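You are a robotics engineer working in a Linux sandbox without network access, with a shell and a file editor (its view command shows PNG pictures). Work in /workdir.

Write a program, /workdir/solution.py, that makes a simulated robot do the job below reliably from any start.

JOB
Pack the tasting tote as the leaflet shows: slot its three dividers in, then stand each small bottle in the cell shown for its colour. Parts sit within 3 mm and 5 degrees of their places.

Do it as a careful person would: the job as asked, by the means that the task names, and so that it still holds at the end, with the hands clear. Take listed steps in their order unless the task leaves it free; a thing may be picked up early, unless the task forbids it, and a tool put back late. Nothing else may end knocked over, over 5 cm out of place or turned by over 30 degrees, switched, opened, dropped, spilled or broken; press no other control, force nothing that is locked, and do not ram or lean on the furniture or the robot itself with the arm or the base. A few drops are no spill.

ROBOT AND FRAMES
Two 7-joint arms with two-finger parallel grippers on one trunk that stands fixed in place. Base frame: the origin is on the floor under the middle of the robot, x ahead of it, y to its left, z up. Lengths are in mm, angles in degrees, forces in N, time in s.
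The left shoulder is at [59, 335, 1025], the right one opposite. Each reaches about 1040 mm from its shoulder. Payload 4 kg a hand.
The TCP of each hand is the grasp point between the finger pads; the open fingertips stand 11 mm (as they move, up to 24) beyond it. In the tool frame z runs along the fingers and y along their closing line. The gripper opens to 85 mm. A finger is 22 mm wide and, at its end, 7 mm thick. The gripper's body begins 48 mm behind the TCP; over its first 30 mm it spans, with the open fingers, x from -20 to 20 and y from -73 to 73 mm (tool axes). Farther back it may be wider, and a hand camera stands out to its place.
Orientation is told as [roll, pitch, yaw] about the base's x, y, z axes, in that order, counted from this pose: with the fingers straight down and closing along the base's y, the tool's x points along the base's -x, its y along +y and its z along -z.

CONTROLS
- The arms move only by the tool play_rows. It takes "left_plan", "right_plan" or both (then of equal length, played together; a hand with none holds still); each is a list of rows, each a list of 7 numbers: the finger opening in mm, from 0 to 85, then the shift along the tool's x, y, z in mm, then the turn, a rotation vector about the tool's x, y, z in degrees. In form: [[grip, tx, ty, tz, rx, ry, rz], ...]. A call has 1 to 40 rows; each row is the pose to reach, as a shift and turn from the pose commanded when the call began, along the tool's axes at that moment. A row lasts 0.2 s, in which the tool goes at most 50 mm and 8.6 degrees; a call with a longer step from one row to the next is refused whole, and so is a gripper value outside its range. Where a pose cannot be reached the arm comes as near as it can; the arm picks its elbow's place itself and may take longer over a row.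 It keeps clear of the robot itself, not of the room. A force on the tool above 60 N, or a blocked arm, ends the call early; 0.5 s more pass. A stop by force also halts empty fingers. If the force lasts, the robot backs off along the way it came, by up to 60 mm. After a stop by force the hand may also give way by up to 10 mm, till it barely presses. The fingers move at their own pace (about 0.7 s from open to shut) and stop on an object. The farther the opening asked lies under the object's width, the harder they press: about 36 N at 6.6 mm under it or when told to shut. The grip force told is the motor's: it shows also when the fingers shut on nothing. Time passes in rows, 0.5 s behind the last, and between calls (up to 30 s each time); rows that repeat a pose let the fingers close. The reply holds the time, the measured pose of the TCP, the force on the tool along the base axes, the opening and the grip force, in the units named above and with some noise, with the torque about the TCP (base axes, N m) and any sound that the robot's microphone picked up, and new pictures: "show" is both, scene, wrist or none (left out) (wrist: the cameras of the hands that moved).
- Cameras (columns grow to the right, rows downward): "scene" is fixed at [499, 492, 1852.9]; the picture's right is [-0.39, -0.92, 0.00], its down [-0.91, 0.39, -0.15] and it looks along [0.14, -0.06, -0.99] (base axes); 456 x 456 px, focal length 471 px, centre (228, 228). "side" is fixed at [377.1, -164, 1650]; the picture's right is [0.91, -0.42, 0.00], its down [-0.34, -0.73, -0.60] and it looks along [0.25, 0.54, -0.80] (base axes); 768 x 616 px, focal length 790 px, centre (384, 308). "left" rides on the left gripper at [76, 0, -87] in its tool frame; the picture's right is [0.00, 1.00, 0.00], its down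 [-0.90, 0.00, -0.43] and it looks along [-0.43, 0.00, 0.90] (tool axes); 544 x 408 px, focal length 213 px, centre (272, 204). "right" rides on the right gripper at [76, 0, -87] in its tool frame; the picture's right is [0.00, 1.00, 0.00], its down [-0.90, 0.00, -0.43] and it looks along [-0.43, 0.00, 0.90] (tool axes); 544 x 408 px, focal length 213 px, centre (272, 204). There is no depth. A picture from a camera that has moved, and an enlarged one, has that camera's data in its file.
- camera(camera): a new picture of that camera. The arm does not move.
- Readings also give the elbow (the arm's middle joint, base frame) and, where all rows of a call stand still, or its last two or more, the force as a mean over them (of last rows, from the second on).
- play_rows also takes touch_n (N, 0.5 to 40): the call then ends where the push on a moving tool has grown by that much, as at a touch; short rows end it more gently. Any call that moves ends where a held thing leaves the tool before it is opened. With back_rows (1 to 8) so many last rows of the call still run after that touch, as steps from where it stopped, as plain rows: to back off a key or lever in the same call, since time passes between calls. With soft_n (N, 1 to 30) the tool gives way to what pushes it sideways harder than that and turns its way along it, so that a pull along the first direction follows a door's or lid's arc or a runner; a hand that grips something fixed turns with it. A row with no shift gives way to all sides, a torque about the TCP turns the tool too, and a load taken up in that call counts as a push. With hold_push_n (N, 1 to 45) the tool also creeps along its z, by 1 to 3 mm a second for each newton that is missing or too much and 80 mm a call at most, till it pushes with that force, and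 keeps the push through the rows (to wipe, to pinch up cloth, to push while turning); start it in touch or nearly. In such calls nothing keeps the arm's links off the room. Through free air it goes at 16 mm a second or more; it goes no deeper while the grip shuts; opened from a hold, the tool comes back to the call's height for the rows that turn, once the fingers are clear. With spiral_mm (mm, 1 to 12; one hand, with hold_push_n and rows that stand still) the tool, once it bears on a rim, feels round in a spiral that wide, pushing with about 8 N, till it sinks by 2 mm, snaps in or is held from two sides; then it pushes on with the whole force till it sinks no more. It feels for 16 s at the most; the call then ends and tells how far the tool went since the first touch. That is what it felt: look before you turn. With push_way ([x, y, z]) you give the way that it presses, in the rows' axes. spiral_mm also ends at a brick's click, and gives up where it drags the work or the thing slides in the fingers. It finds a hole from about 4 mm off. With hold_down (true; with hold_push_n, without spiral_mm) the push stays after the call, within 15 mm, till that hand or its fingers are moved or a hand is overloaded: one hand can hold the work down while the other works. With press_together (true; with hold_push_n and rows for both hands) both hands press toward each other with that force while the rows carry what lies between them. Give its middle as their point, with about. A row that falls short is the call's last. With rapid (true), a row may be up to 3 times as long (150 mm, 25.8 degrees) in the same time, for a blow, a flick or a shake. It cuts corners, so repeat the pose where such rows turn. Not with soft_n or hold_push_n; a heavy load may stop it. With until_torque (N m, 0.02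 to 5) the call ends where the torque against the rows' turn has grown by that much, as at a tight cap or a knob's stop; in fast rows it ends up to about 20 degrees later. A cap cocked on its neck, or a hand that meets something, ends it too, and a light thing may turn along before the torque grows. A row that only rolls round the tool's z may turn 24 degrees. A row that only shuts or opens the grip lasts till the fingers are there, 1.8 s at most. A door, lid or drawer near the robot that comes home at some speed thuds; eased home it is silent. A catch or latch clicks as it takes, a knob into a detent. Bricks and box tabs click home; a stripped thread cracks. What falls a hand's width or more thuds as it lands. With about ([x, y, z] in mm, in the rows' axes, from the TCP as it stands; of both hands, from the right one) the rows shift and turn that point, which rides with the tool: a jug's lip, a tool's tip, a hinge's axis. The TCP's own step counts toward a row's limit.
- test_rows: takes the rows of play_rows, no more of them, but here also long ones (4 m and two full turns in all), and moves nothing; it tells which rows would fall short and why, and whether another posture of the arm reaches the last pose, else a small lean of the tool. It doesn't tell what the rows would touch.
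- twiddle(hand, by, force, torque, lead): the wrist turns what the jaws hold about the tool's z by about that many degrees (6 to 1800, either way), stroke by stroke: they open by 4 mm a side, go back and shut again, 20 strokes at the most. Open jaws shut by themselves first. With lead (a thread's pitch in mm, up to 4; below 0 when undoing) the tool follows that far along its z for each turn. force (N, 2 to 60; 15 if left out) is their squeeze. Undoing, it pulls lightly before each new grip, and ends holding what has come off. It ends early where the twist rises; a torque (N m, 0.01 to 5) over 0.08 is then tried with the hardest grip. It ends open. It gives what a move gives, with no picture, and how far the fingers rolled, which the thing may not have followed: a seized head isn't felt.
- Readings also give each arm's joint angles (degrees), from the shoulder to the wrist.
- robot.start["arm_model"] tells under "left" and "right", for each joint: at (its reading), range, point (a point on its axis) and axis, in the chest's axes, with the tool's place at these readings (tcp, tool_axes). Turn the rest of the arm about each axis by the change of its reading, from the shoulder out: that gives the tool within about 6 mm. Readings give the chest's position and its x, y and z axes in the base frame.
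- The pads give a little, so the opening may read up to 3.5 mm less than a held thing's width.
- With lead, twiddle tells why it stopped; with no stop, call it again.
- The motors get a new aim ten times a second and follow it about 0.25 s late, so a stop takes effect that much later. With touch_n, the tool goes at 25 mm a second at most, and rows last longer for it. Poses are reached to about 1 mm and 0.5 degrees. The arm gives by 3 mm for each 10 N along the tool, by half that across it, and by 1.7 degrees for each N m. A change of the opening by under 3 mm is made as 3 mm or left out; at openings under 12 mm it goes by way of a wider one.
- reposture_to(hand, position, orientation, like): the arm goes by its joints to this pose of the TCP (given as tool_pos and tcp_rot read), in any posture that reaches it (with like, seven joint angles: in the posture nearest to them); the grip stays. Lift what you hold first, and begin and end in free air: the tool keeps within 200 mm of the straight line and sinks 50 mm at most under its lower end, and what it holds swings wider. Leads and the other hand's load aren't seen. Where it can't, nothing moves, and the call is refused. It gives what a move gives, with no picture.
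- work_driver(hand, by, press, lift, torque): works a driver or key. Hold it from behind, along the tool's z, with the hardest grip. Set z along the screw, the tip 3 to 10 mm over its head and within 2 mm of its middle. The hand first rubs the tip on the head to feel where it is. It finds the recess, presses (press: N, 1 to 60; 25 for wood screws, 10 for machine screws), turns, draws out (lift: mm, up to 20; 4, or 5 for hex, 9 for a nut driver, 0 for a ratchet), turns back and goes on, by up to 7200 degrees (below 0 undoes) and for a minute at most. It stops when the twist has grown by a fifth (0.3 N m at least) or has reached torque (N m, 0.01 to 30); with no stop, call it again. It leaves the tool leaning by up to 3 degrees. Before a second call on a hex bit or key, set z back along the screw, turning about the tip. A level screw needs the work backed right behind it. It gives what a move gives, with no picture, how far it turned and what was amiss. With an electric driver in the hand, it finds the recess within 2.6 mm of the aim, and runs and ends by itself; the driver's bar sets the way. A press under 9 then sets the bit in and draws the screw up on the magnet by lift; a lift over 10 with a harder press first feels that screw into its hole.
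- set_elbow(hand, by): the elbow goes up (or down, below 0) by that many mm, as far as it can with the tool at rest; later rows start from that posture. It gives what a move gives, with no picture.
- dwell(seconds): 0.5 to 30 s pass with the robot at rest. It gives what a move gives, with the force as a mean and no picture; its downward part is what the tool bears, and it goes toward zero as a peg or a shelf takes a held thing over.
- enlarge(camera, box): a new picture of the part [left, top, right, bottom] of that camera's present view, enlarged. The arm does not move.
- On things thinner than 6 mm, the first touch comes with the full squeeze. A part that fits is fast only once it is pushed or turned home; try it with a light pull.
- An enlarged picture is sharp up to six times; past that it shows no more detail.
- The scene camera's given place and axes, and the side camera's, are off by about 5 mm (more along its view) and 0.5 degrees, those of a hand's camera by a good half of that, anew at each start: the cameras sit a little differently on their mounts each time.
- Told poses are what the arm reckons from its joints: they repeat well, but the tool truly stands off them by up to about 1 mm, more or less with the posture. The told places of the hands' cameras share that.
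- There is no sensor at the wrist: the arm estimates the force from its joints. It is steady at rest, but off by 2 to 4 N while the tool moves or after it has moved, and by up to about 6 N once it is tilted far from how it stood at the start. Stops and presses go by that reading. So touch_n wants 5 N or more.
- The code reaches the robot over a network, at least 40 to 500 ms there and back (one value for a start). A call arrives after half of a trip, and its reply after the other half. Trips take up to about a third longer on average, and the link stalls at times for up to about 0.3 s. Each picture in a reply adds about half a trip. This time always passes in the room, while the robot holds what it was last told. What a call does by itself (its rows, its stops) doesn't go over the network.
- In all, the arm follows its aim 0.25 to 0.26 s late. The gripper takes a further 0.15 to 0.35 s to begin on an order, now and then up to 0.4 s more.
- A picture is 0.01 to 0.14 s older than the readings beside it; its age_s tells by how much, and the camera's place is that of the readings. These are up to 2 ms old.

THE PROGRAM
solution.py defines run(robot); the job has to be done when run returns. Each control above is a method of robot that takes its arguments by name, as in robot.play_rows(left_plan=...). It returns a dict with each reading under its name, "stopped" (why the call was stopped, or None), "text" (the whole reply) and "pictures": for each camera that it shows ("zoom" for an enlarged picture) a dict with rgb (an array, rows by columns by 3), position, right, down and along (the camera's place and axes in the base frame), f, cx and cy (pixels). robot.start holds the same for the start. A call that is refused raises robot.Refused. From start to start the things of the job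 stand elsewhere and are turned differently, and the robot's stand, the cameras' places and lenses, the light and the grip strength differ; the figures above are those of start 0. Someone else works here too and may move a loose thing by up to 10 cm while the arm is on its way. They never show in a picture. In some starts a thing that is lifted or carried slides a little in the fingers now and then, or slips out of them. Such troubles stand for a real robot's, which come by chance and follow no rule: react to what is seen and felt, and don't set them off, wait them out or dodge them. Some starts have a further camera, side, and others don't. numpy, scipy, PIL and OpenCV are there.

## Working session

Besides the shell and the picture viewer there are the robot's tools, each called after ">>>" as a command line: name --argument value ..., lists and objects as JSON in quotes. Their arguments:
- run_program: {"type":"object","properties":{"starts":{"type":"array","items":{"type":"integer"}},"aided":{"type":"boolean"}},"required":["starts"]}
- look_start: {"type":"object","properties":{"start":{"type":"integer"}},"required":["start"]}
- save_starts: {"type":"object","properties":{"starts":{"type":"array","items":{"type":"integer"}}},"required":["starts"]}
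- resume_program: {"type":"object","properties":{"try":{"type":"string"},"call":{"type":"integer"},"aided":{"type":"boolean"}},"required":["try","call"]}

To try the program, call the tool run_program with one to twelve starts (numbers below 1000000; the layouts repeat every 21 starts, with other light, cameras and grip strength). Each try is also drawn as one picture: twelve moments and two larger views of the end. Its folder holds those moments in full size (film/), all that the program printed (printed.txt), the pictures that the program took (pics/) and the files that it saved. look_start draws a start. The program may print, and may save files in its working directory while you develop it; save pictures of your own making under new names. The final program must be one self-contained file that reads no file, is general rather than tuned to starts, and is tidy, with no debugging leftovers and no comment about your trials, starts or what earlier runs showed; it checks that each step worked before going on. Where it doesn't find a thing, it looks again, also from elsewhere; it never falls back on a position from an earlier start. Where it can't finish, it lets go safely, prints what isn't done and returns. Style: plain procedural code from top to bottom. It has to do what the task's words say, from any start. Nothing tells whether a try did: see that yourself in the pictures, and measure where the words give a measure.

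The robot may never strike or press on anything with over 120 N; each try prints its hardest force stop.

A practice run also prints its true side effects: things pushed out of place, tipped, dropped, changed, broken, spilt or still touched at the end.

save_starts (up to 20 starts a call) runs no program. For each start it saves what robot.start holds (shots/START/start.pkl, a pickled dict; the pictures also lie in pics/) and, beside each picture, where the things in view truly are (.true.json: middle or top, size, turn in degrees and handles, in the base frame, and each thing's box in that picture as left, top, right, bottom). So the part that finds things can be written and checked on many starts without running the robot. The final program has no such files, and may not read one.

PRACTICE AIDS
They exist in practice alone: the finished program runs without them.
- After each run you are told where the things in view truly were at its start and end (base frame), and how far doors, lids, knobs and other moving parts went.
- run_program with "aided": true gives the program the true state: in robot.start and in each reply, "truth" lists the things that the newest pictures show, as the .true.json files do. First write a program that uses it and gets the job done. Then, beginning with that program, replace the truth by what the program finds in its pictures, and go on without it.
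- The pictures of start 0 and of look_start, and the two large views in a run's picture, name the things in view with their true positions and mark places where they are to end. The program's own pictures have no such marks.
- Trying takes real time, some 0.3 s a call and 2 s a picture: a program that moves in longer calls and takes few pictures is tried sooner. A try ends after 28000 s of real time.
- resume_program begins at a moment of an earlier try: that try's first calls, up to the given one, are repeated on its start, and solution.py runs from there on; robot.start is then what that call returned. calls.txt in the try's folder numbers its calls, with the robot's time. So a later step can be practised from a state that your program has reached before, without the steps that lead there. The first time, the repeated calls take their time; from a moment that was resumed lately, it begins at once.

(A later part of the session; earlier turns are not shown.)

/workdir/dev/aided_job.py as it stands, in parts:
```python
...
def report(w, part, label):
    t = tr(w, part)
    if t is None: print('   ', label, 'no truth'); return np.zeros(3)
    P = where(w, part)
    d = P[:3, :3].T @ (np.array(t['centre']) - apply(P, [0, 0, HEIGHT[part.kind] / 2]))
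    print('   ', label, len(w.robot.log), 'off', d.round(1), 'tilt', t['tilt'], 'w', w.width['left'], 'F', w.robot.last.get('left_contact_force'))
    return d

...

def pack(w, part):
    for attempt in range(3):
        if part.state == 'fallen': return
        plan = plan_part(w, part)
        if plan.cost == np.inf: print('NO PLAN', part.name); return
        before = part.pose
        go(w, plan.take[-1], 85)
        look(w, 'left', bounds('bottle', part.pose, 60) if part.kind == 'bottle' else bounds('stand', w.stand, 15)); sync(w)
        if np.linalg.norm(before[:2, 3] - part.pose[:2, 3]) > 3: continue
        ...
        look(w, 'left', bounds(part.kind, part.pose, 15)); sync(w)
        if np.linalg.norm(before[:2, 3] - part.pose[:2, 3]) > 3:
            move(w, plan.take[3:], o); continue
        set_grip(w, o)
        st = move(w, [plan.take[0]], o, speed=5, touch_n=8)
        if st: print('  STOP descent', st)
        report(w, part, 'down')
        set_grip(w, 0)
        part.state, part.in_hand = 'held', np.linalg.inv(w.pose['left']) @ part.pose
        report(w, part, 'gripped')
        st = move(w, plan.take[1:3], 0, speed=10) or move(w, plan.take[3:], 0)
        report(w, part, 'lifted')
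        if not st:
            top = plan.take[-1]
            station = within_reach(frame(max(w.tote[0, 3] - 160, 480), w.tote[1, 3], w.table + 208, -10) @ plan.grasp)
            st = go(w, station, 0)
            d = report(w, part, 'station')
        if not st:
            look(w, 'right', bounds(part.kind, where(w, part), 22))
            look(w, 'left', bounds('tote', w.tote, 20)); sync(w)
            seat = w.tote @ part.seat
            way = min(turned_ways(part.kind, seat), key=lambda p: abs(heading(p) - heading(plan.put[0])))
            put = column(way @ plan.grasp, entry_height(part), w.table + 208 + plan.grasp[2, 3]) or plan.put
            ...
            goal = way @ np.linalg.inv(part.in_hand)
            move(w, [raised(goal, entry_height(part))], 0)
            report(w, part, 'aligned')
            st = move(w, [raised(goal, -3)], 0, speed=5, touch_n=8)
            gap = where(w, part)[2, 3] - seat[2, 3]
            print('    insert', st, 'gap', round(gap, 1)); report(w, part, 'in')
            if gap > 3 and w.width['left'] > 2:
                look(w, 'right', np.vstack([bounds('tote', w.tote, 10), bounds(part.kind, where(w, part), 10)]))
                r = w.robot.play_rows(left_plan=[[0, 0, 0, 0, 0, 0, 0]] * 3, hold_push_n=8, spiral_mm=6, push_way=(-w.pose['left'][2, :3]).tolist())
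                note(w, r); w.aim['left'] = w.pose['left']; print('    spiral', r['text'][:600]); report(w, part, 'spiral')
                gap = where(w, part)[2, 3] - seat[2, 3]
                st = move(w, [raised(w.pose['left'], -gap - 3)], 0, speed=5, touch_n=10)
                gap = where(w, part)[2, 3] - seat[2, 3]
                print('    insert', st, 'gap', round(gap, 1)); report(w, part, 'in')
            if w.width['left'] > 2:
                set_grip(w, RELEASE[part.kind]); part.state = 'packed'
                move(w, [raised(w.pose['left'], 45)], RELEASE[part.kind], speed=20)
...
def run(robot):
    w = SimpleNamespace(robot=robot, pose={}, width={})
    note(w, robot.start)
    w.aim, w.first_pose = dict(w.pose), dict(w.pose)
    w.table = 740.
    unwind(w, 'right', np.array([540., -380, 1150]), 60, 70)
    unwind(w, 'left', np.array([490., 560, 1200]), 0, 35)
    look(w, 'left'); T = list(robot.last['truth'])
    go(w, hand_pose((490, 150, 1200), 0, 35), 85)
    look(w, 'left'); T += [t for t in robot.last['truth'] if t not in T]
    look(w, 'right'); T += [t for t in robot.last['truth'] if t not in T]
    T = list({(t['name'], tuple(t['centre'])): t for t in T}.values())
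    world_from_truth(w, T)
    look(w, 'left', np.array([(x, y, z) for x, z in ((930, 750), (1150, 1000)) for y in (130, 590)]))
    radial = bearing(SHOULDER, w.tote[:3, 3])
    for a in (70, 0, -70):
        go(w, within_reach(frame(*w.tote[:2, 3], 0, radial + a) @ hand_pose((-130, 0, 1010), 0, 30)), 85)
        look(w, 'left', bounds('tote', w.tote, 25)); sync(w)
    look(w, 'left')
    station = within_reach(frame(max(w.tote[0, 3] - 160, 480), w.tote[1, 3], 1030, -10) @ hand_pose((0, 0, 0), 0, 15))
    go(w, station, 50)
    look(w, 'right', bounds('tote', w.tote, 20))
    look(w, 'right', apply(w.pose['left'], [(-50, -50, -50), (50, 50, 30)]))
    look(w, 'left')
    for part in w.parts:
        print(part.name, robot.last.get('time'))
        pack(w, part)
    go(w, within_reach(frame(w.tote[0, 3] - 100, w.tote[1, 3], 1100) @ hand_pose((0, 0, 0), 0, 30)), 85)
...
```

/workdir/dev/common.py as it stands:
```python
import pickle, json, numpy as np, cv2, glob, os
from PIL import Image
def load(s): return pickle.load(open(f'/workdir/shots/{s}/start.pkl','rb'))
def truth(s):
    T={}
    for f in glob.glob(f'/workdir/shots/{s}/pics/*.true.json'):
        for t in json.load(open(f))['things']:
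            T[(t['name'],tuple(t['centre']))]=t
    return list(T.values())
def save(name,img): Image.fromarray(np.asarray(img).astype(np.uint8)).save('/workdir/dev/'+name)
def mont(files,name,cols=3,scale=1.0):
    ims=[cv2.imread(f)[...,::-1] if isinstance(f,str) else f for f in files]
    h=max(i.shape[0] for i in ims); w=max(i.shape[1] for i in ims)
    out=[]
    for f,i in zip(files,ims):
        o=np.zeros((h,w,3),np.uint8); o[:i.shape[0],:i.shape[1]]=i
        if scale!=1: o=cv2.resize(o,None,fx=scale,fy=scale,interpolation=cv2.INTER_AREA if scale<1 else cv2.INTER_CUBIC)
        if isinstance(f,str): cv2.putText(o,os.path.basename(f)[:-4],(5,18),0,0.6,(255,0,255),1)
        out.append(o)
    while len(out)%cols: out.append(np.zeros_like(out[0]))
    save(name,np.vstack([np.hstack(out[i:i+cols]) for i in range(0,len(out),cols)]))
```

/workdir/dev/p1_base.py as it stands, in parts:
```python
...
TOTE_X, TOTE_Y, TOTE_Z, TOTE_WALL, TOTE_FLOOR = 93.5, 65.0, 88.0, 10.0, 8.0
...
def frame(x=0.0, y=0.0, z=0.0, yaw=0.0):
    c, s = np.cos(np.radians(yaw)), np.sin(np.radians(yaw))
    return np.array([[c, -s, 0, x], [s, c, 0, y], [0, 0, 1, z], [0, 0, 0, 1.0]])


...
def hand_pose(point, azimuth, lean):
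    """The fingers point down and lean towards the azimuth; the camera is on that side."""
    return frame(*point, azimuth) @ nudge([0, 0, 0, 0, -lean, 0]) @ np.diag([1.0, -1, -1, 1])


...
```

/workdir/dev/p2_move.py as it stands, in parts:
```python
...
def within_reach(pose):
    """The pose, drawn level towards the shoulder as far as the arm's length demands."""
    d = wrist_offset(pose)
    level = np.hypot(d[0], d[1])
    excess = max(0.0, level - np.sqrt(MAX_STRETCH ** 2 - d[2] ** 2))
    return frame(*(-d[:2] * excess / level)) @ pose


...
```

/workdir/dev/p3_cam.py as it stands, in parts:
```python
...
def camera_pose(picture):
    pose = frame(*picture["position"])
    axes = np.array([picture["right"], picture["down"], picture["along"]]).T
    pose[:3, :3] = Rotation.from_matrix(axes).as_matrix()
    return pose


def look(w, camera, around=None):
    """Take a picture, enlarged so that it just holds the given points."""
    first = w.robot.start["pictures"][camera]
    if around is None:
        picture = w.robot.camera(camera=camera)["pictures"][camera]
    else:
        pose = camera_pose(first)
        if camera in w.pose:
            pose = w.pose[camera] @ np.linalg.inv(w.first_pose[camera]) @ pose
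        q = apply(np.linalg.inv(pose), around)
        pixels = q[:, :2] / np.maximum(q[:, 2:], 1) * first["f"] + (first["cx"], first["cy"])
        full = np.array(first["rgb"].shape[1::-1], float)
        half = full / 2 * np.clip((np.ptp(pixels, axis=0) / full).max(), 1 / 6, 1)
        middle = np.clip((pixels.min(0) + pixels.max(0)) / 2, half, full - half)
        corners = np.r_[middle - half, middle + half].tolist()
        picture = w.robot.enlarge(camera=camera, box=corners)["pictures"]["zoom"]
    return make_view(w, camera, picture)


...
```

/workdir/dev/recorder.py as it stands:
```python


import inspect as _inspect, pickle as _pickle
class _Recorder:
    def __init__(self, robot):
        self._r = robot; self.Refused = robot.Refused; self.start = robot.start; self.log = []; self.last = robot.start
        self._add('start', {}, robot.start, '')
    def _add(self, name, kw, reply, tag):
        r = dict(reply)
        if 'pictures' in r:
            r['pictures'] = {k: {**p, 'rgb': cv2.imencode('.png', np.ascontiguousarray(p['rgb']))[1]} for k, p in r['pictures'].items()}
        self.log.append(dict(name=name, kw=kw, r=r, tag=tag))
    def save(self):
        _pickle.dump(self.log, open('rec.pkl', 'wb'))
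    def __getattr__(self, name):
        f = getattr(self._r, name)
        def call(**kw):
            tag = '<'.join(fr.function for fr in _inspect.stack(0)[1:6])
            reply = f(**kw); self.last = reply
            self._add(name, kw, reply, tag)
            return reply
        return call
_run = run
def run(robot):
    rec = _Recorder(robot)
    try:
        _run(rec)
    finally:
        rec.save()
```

View /workdir/runs/008_start1/film.png

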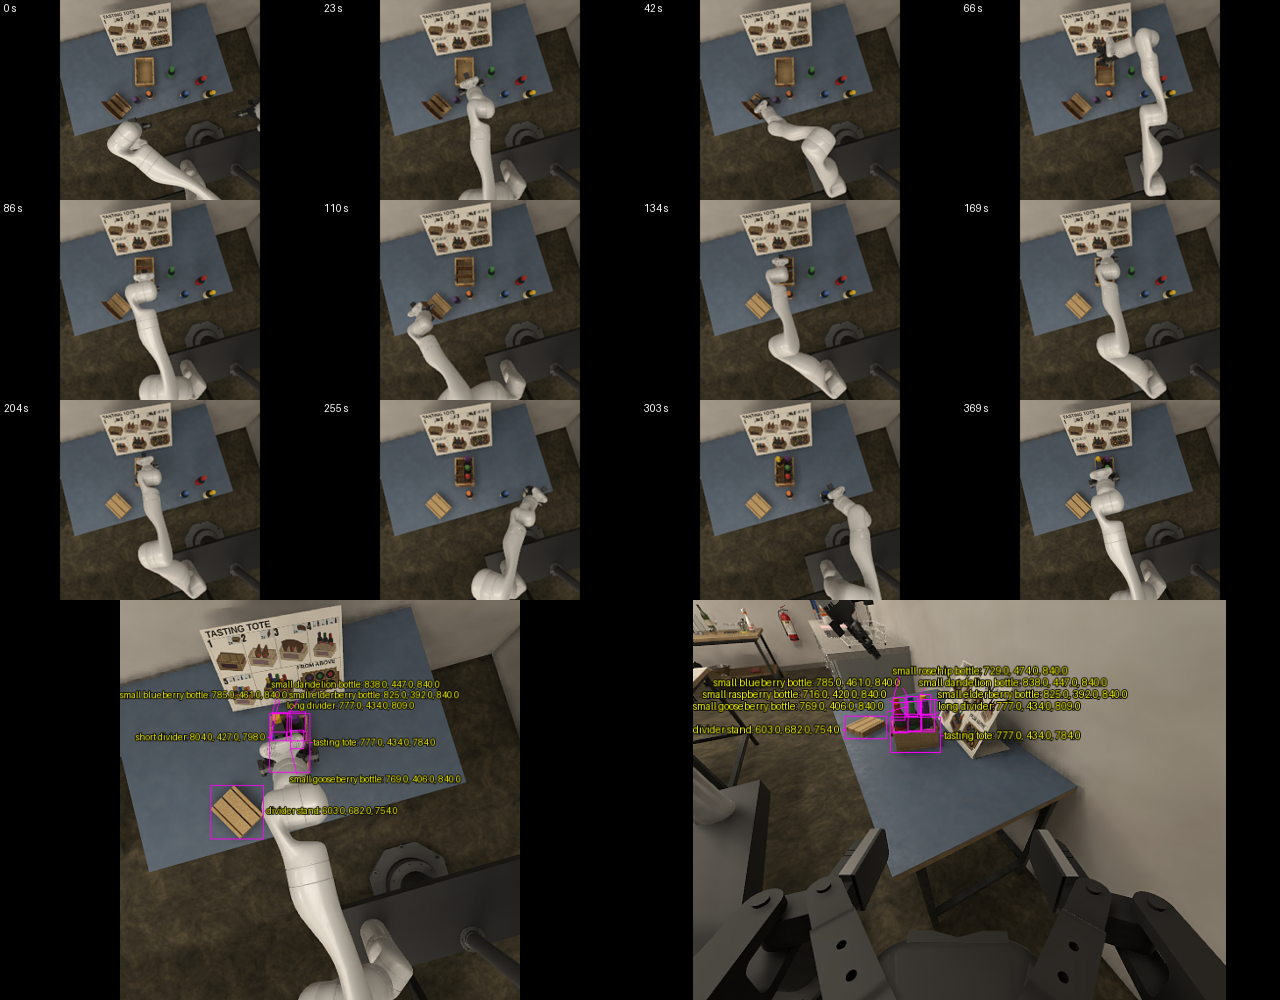

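```bash
cd /workdir/dev; cat >> common.py <<'E'
def rec(run):
    d=glob.glob(f'/workdir/runs/{run:03d}_*')[0] if isinstance(run,int) else run
    L=pickle.load(open(d+'/rec.pkl','rb'))
    for e in L:
        for p in e['r'].get('pictures',{}).values(): p['rgb']=cv2.imdecode(p['rgb'],-1)
    return L
E
python3 - <<'E'
from common import *
L=rec(8)
for i in (162,163):
    e=L[i]; print(i,e['name'],e['tag'],{k:(len(v) if isinstance(v,list) else v) for k,v in e['kw'].items()}); print(e['r']['text'][-900:]); print(e['r']['stopped'])
print(np.round(L[163]['kw']['left_plan'],1)[[0,1,-1]])
print(L[164]['r']['text'][:300])
ims=[]
for i,e in enumerate(L):
    if e['name'] in('camera','enlarge'):
        p=list(e['r']['pictures'].values())[0]; im=p['rgb'].copy(); cv2.putText(im,f"{i} {e['kw']['camera']} f{p['f']:.0f}",(5,18),0,.6,(255,0,255),2); ims.append(im)
print(len(ims))
mont(ims[:12],'m.png',3,.85); mont(ims[12:33],'m2.png',4,.65)
E
```

```text
162 play_rows move<pack<run<run<<module> {'left_plan': 9}
ool_pos: [837.0, 448.6, 1052.4]
left_tcp_rot: [-0.3, 40.0, 135.0]
left_contact_force: [-0.4, 0.3, -4.5]
left_moment: [0.11, -0.17, -0.13]
left_grip_width: 25.6
left_grip_force: 34.2
left_joint angles: [-22.7, 69.0, -49.2, 2.5, 12.8, 90.1, 59.3]
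left_elbow: [418.1, 488.1, 1180.0]
left hand out of reach, approached as far as the arm can: row 4 (row 4: joint 4 at its end (1 is at the shoulder); short by 2.0 mm and 8.0 degrees)
right_tool_pos: [540.2, -379.6, 1149.9]
right_tcp_rot: [0.3, 69.9, -119.8]
right_contact_force: [0.2, -1.8, -0.7]
right_moment: [0.24, 0.1, 0.14]
right_grip_width: 85.2
right_grip_force: 0.0
right_joint angles: [-23.2, 25.7, 27.6, 95.1, -73.6, 100.7, 124.9]
right_elbow: [227.9, -408.1, 1403.0]
left joints allow a turn about the tool's z of: [110.0, -230.0]
chest position: [0.1, -0.0, 1024.6]
chest axes: [[1.0, 0.0, -0.0001], [0.0, 1.0, -0.0001], [0.0001, 0.0001, 1.0]]
None
163 play_rows move<pack<run<run<<module> {'left_plan': 28, 'touch_n': 8}
tool_pos: [835.1, 447.8, 1046.8]
left_tcp_rot: [-0.5, 40.0, 133.3]
left_contact_force: [0.4, 1.3, -3.0]
left_moment: [0.19, 0.05, -0.18]
left_grip_width: 25.6
left_grip_force: 34.1
left_joint angles: [-22.4, 69.8, -49.3, 1.2, 12.6, 91.3, 61.2]
left_elbow: [420.9, 487.1, 1174.9]
left hand out of reach, approached as far as the arm can: row 2 (row 2: joint 4 at its end (1 is at the shoulder); short by 5.0 mm and 2.0 degrees)
right_tool_pos: [540.3, -379.6, 1149.8]
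right_tcp_rot: [0.3, 69.9, -119.8]
right_contact_force: [0.2, -1.8, -0.7]
right_moment: [0.24, 0.09, 0.14]
right_grip_width: 85.2
right_grip_force: 0.1
right_joint angles: [-23.2, 25.7, 27.6, 95.1, -73.6, 100.7, 124.9]
right_elbow: [227.9, -408.1, 1403.0]
left joints allow a turn about the tool's z of: [110.0, -230.0]
chest position: [0.1, -0.0, 1024.6]
chest axes: [[1.0, 0.0, -0.0001], [0.0, 1.0, -0.0001], [0.0001, 0.0001, 1.0]]
None
[[ 0.000e+00 -3.100e+00 -1.000e-01  3.800e+00 -9.000e-01 -0.000e+00
   1.100e+00]
 [ 0.000e+00 -6.300e+00 -1.000e-01  7.600e+00 -1.900e+00 -0.000e+00
   2.200e+00]
 [ 0.000e+00 -8.490e+01 -1.400e+00  1.025e+02 -2.550e+01 -0.000e+00
   2.970e+01]]
4.00 times; it has an f, cx and cy of its own
68
```

View /workdir/dev/m.png

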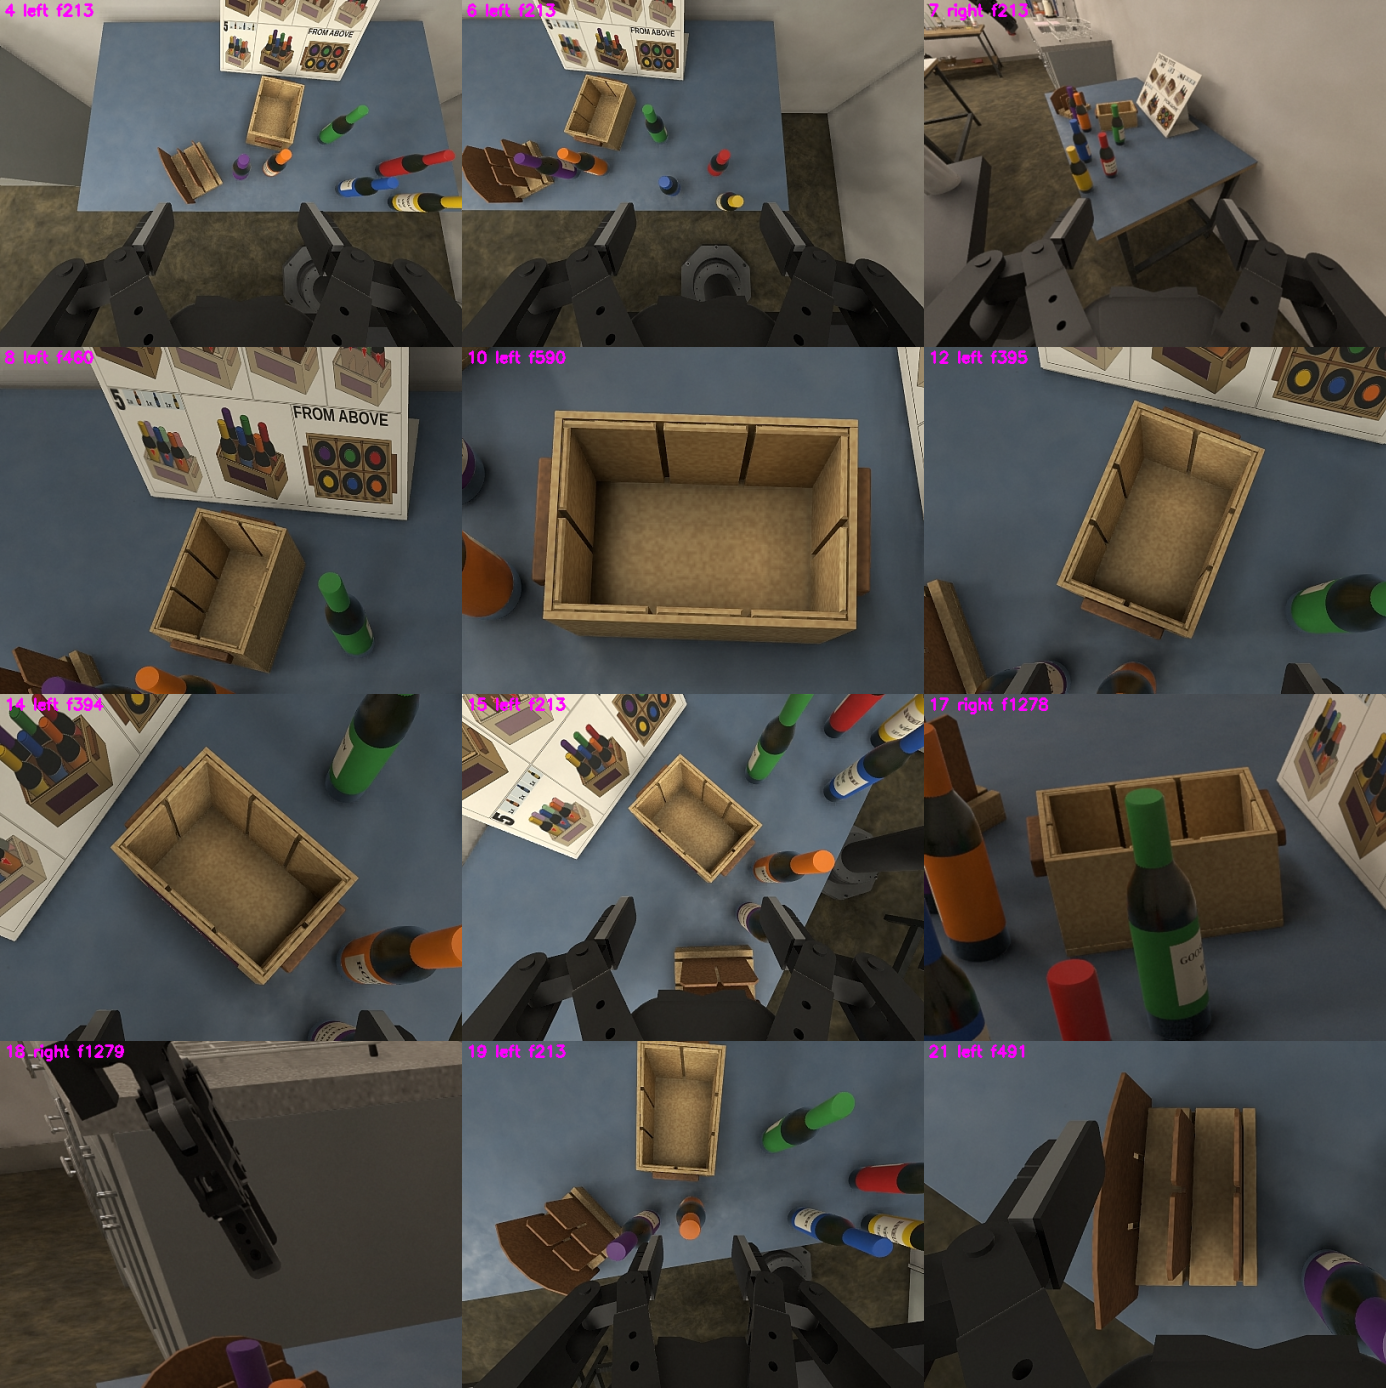

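View /workdir/dev/m2.png

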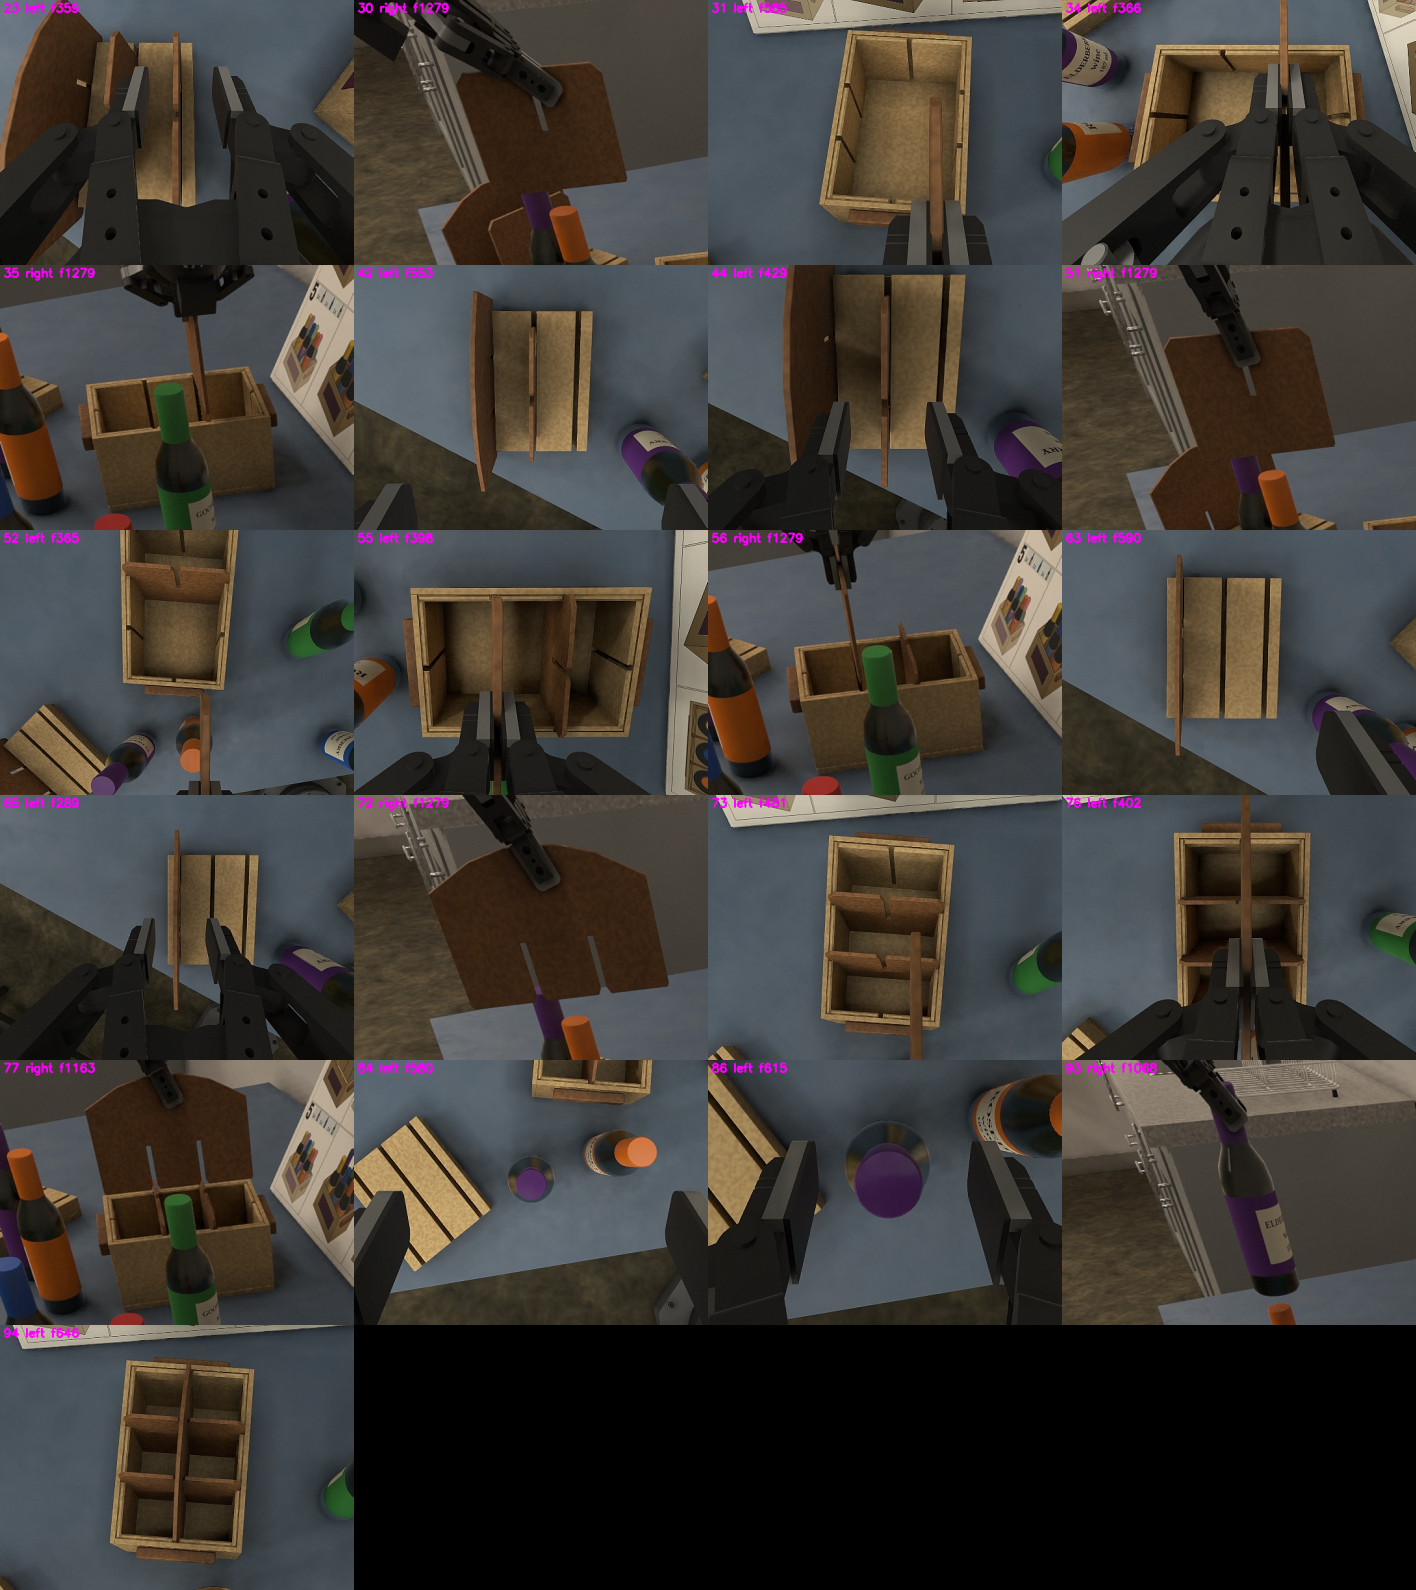

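```bash
cd /workdir/dev; python3 - <<'E'
s=open('aided_job.py').read()
s=s.replace("np.linalg.inv(w.pose['left']) @ part.pose\n","np.linalg.inv(w.pose['left']) @ plan.take[0] @ np.linalg.inv(plan.grasp)\n")
s=s.replace("station = within_reach(frame(max(w.tote[0, 3] - 160, 480), w.tote[1, 3], w.table + 208, -10) @ plan.grasp)","station = station_pose(w, plan.grasp)")
s=s.replace("def pack(w, part):",'''def station_pose(w, grasp):
    pose = frame(z=w.table + 208) @ grasp
    eye = pose @ np.linalg.inv(w.first_pose["left"]) @ camera_pose(w.robot.start["pictures"]["left"])
    ahead = eye[0, 3] - (eye[2, 3] - w.table - TOTE_Z) * eye[0, 2] / eye[2, 2] + 110
    ahead = min(ahead, w.tote[0, 3] - 460)
    return within_reach(frame(*w.tote[:2, 3], 0, -10) @ frame(-ahead) @ pose)

def pack(w, part):''')
s=s.replace("np.array([540., -380, 1150]), 60, 70","np.array([540., -350, 1300]), 70, 75")
s=s.replace("hand_pose((-130, 0, 1010), 0, 30)","hand_pose((-170, 0, 1010), 0, 35)")
s=s.replace("""    station = within_reach(frame(max(w.tote[0, 3] - 160, 480), w.tote[1, 3], 1030, -10) @ hand_pose((0, 0, 0), 0, 15))""","""    station = station_pose(w, hand_pose((0, 0, 60), 0, 15))""")
s=s.replace("print('   ', label, len(w.robot.log)","if label in ('in','packed') or np.abs(d).max() > 1.6 or t['tilt'] > 2: print('   ', label, len(w.robot.log)")
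open('aided_job.py','w').write(s)
E
cat p1_base.py p2_move.py p3_cam.py truthworld.py aided_job.py recorder.py > ../solution.py
```

```text
(no output)
```

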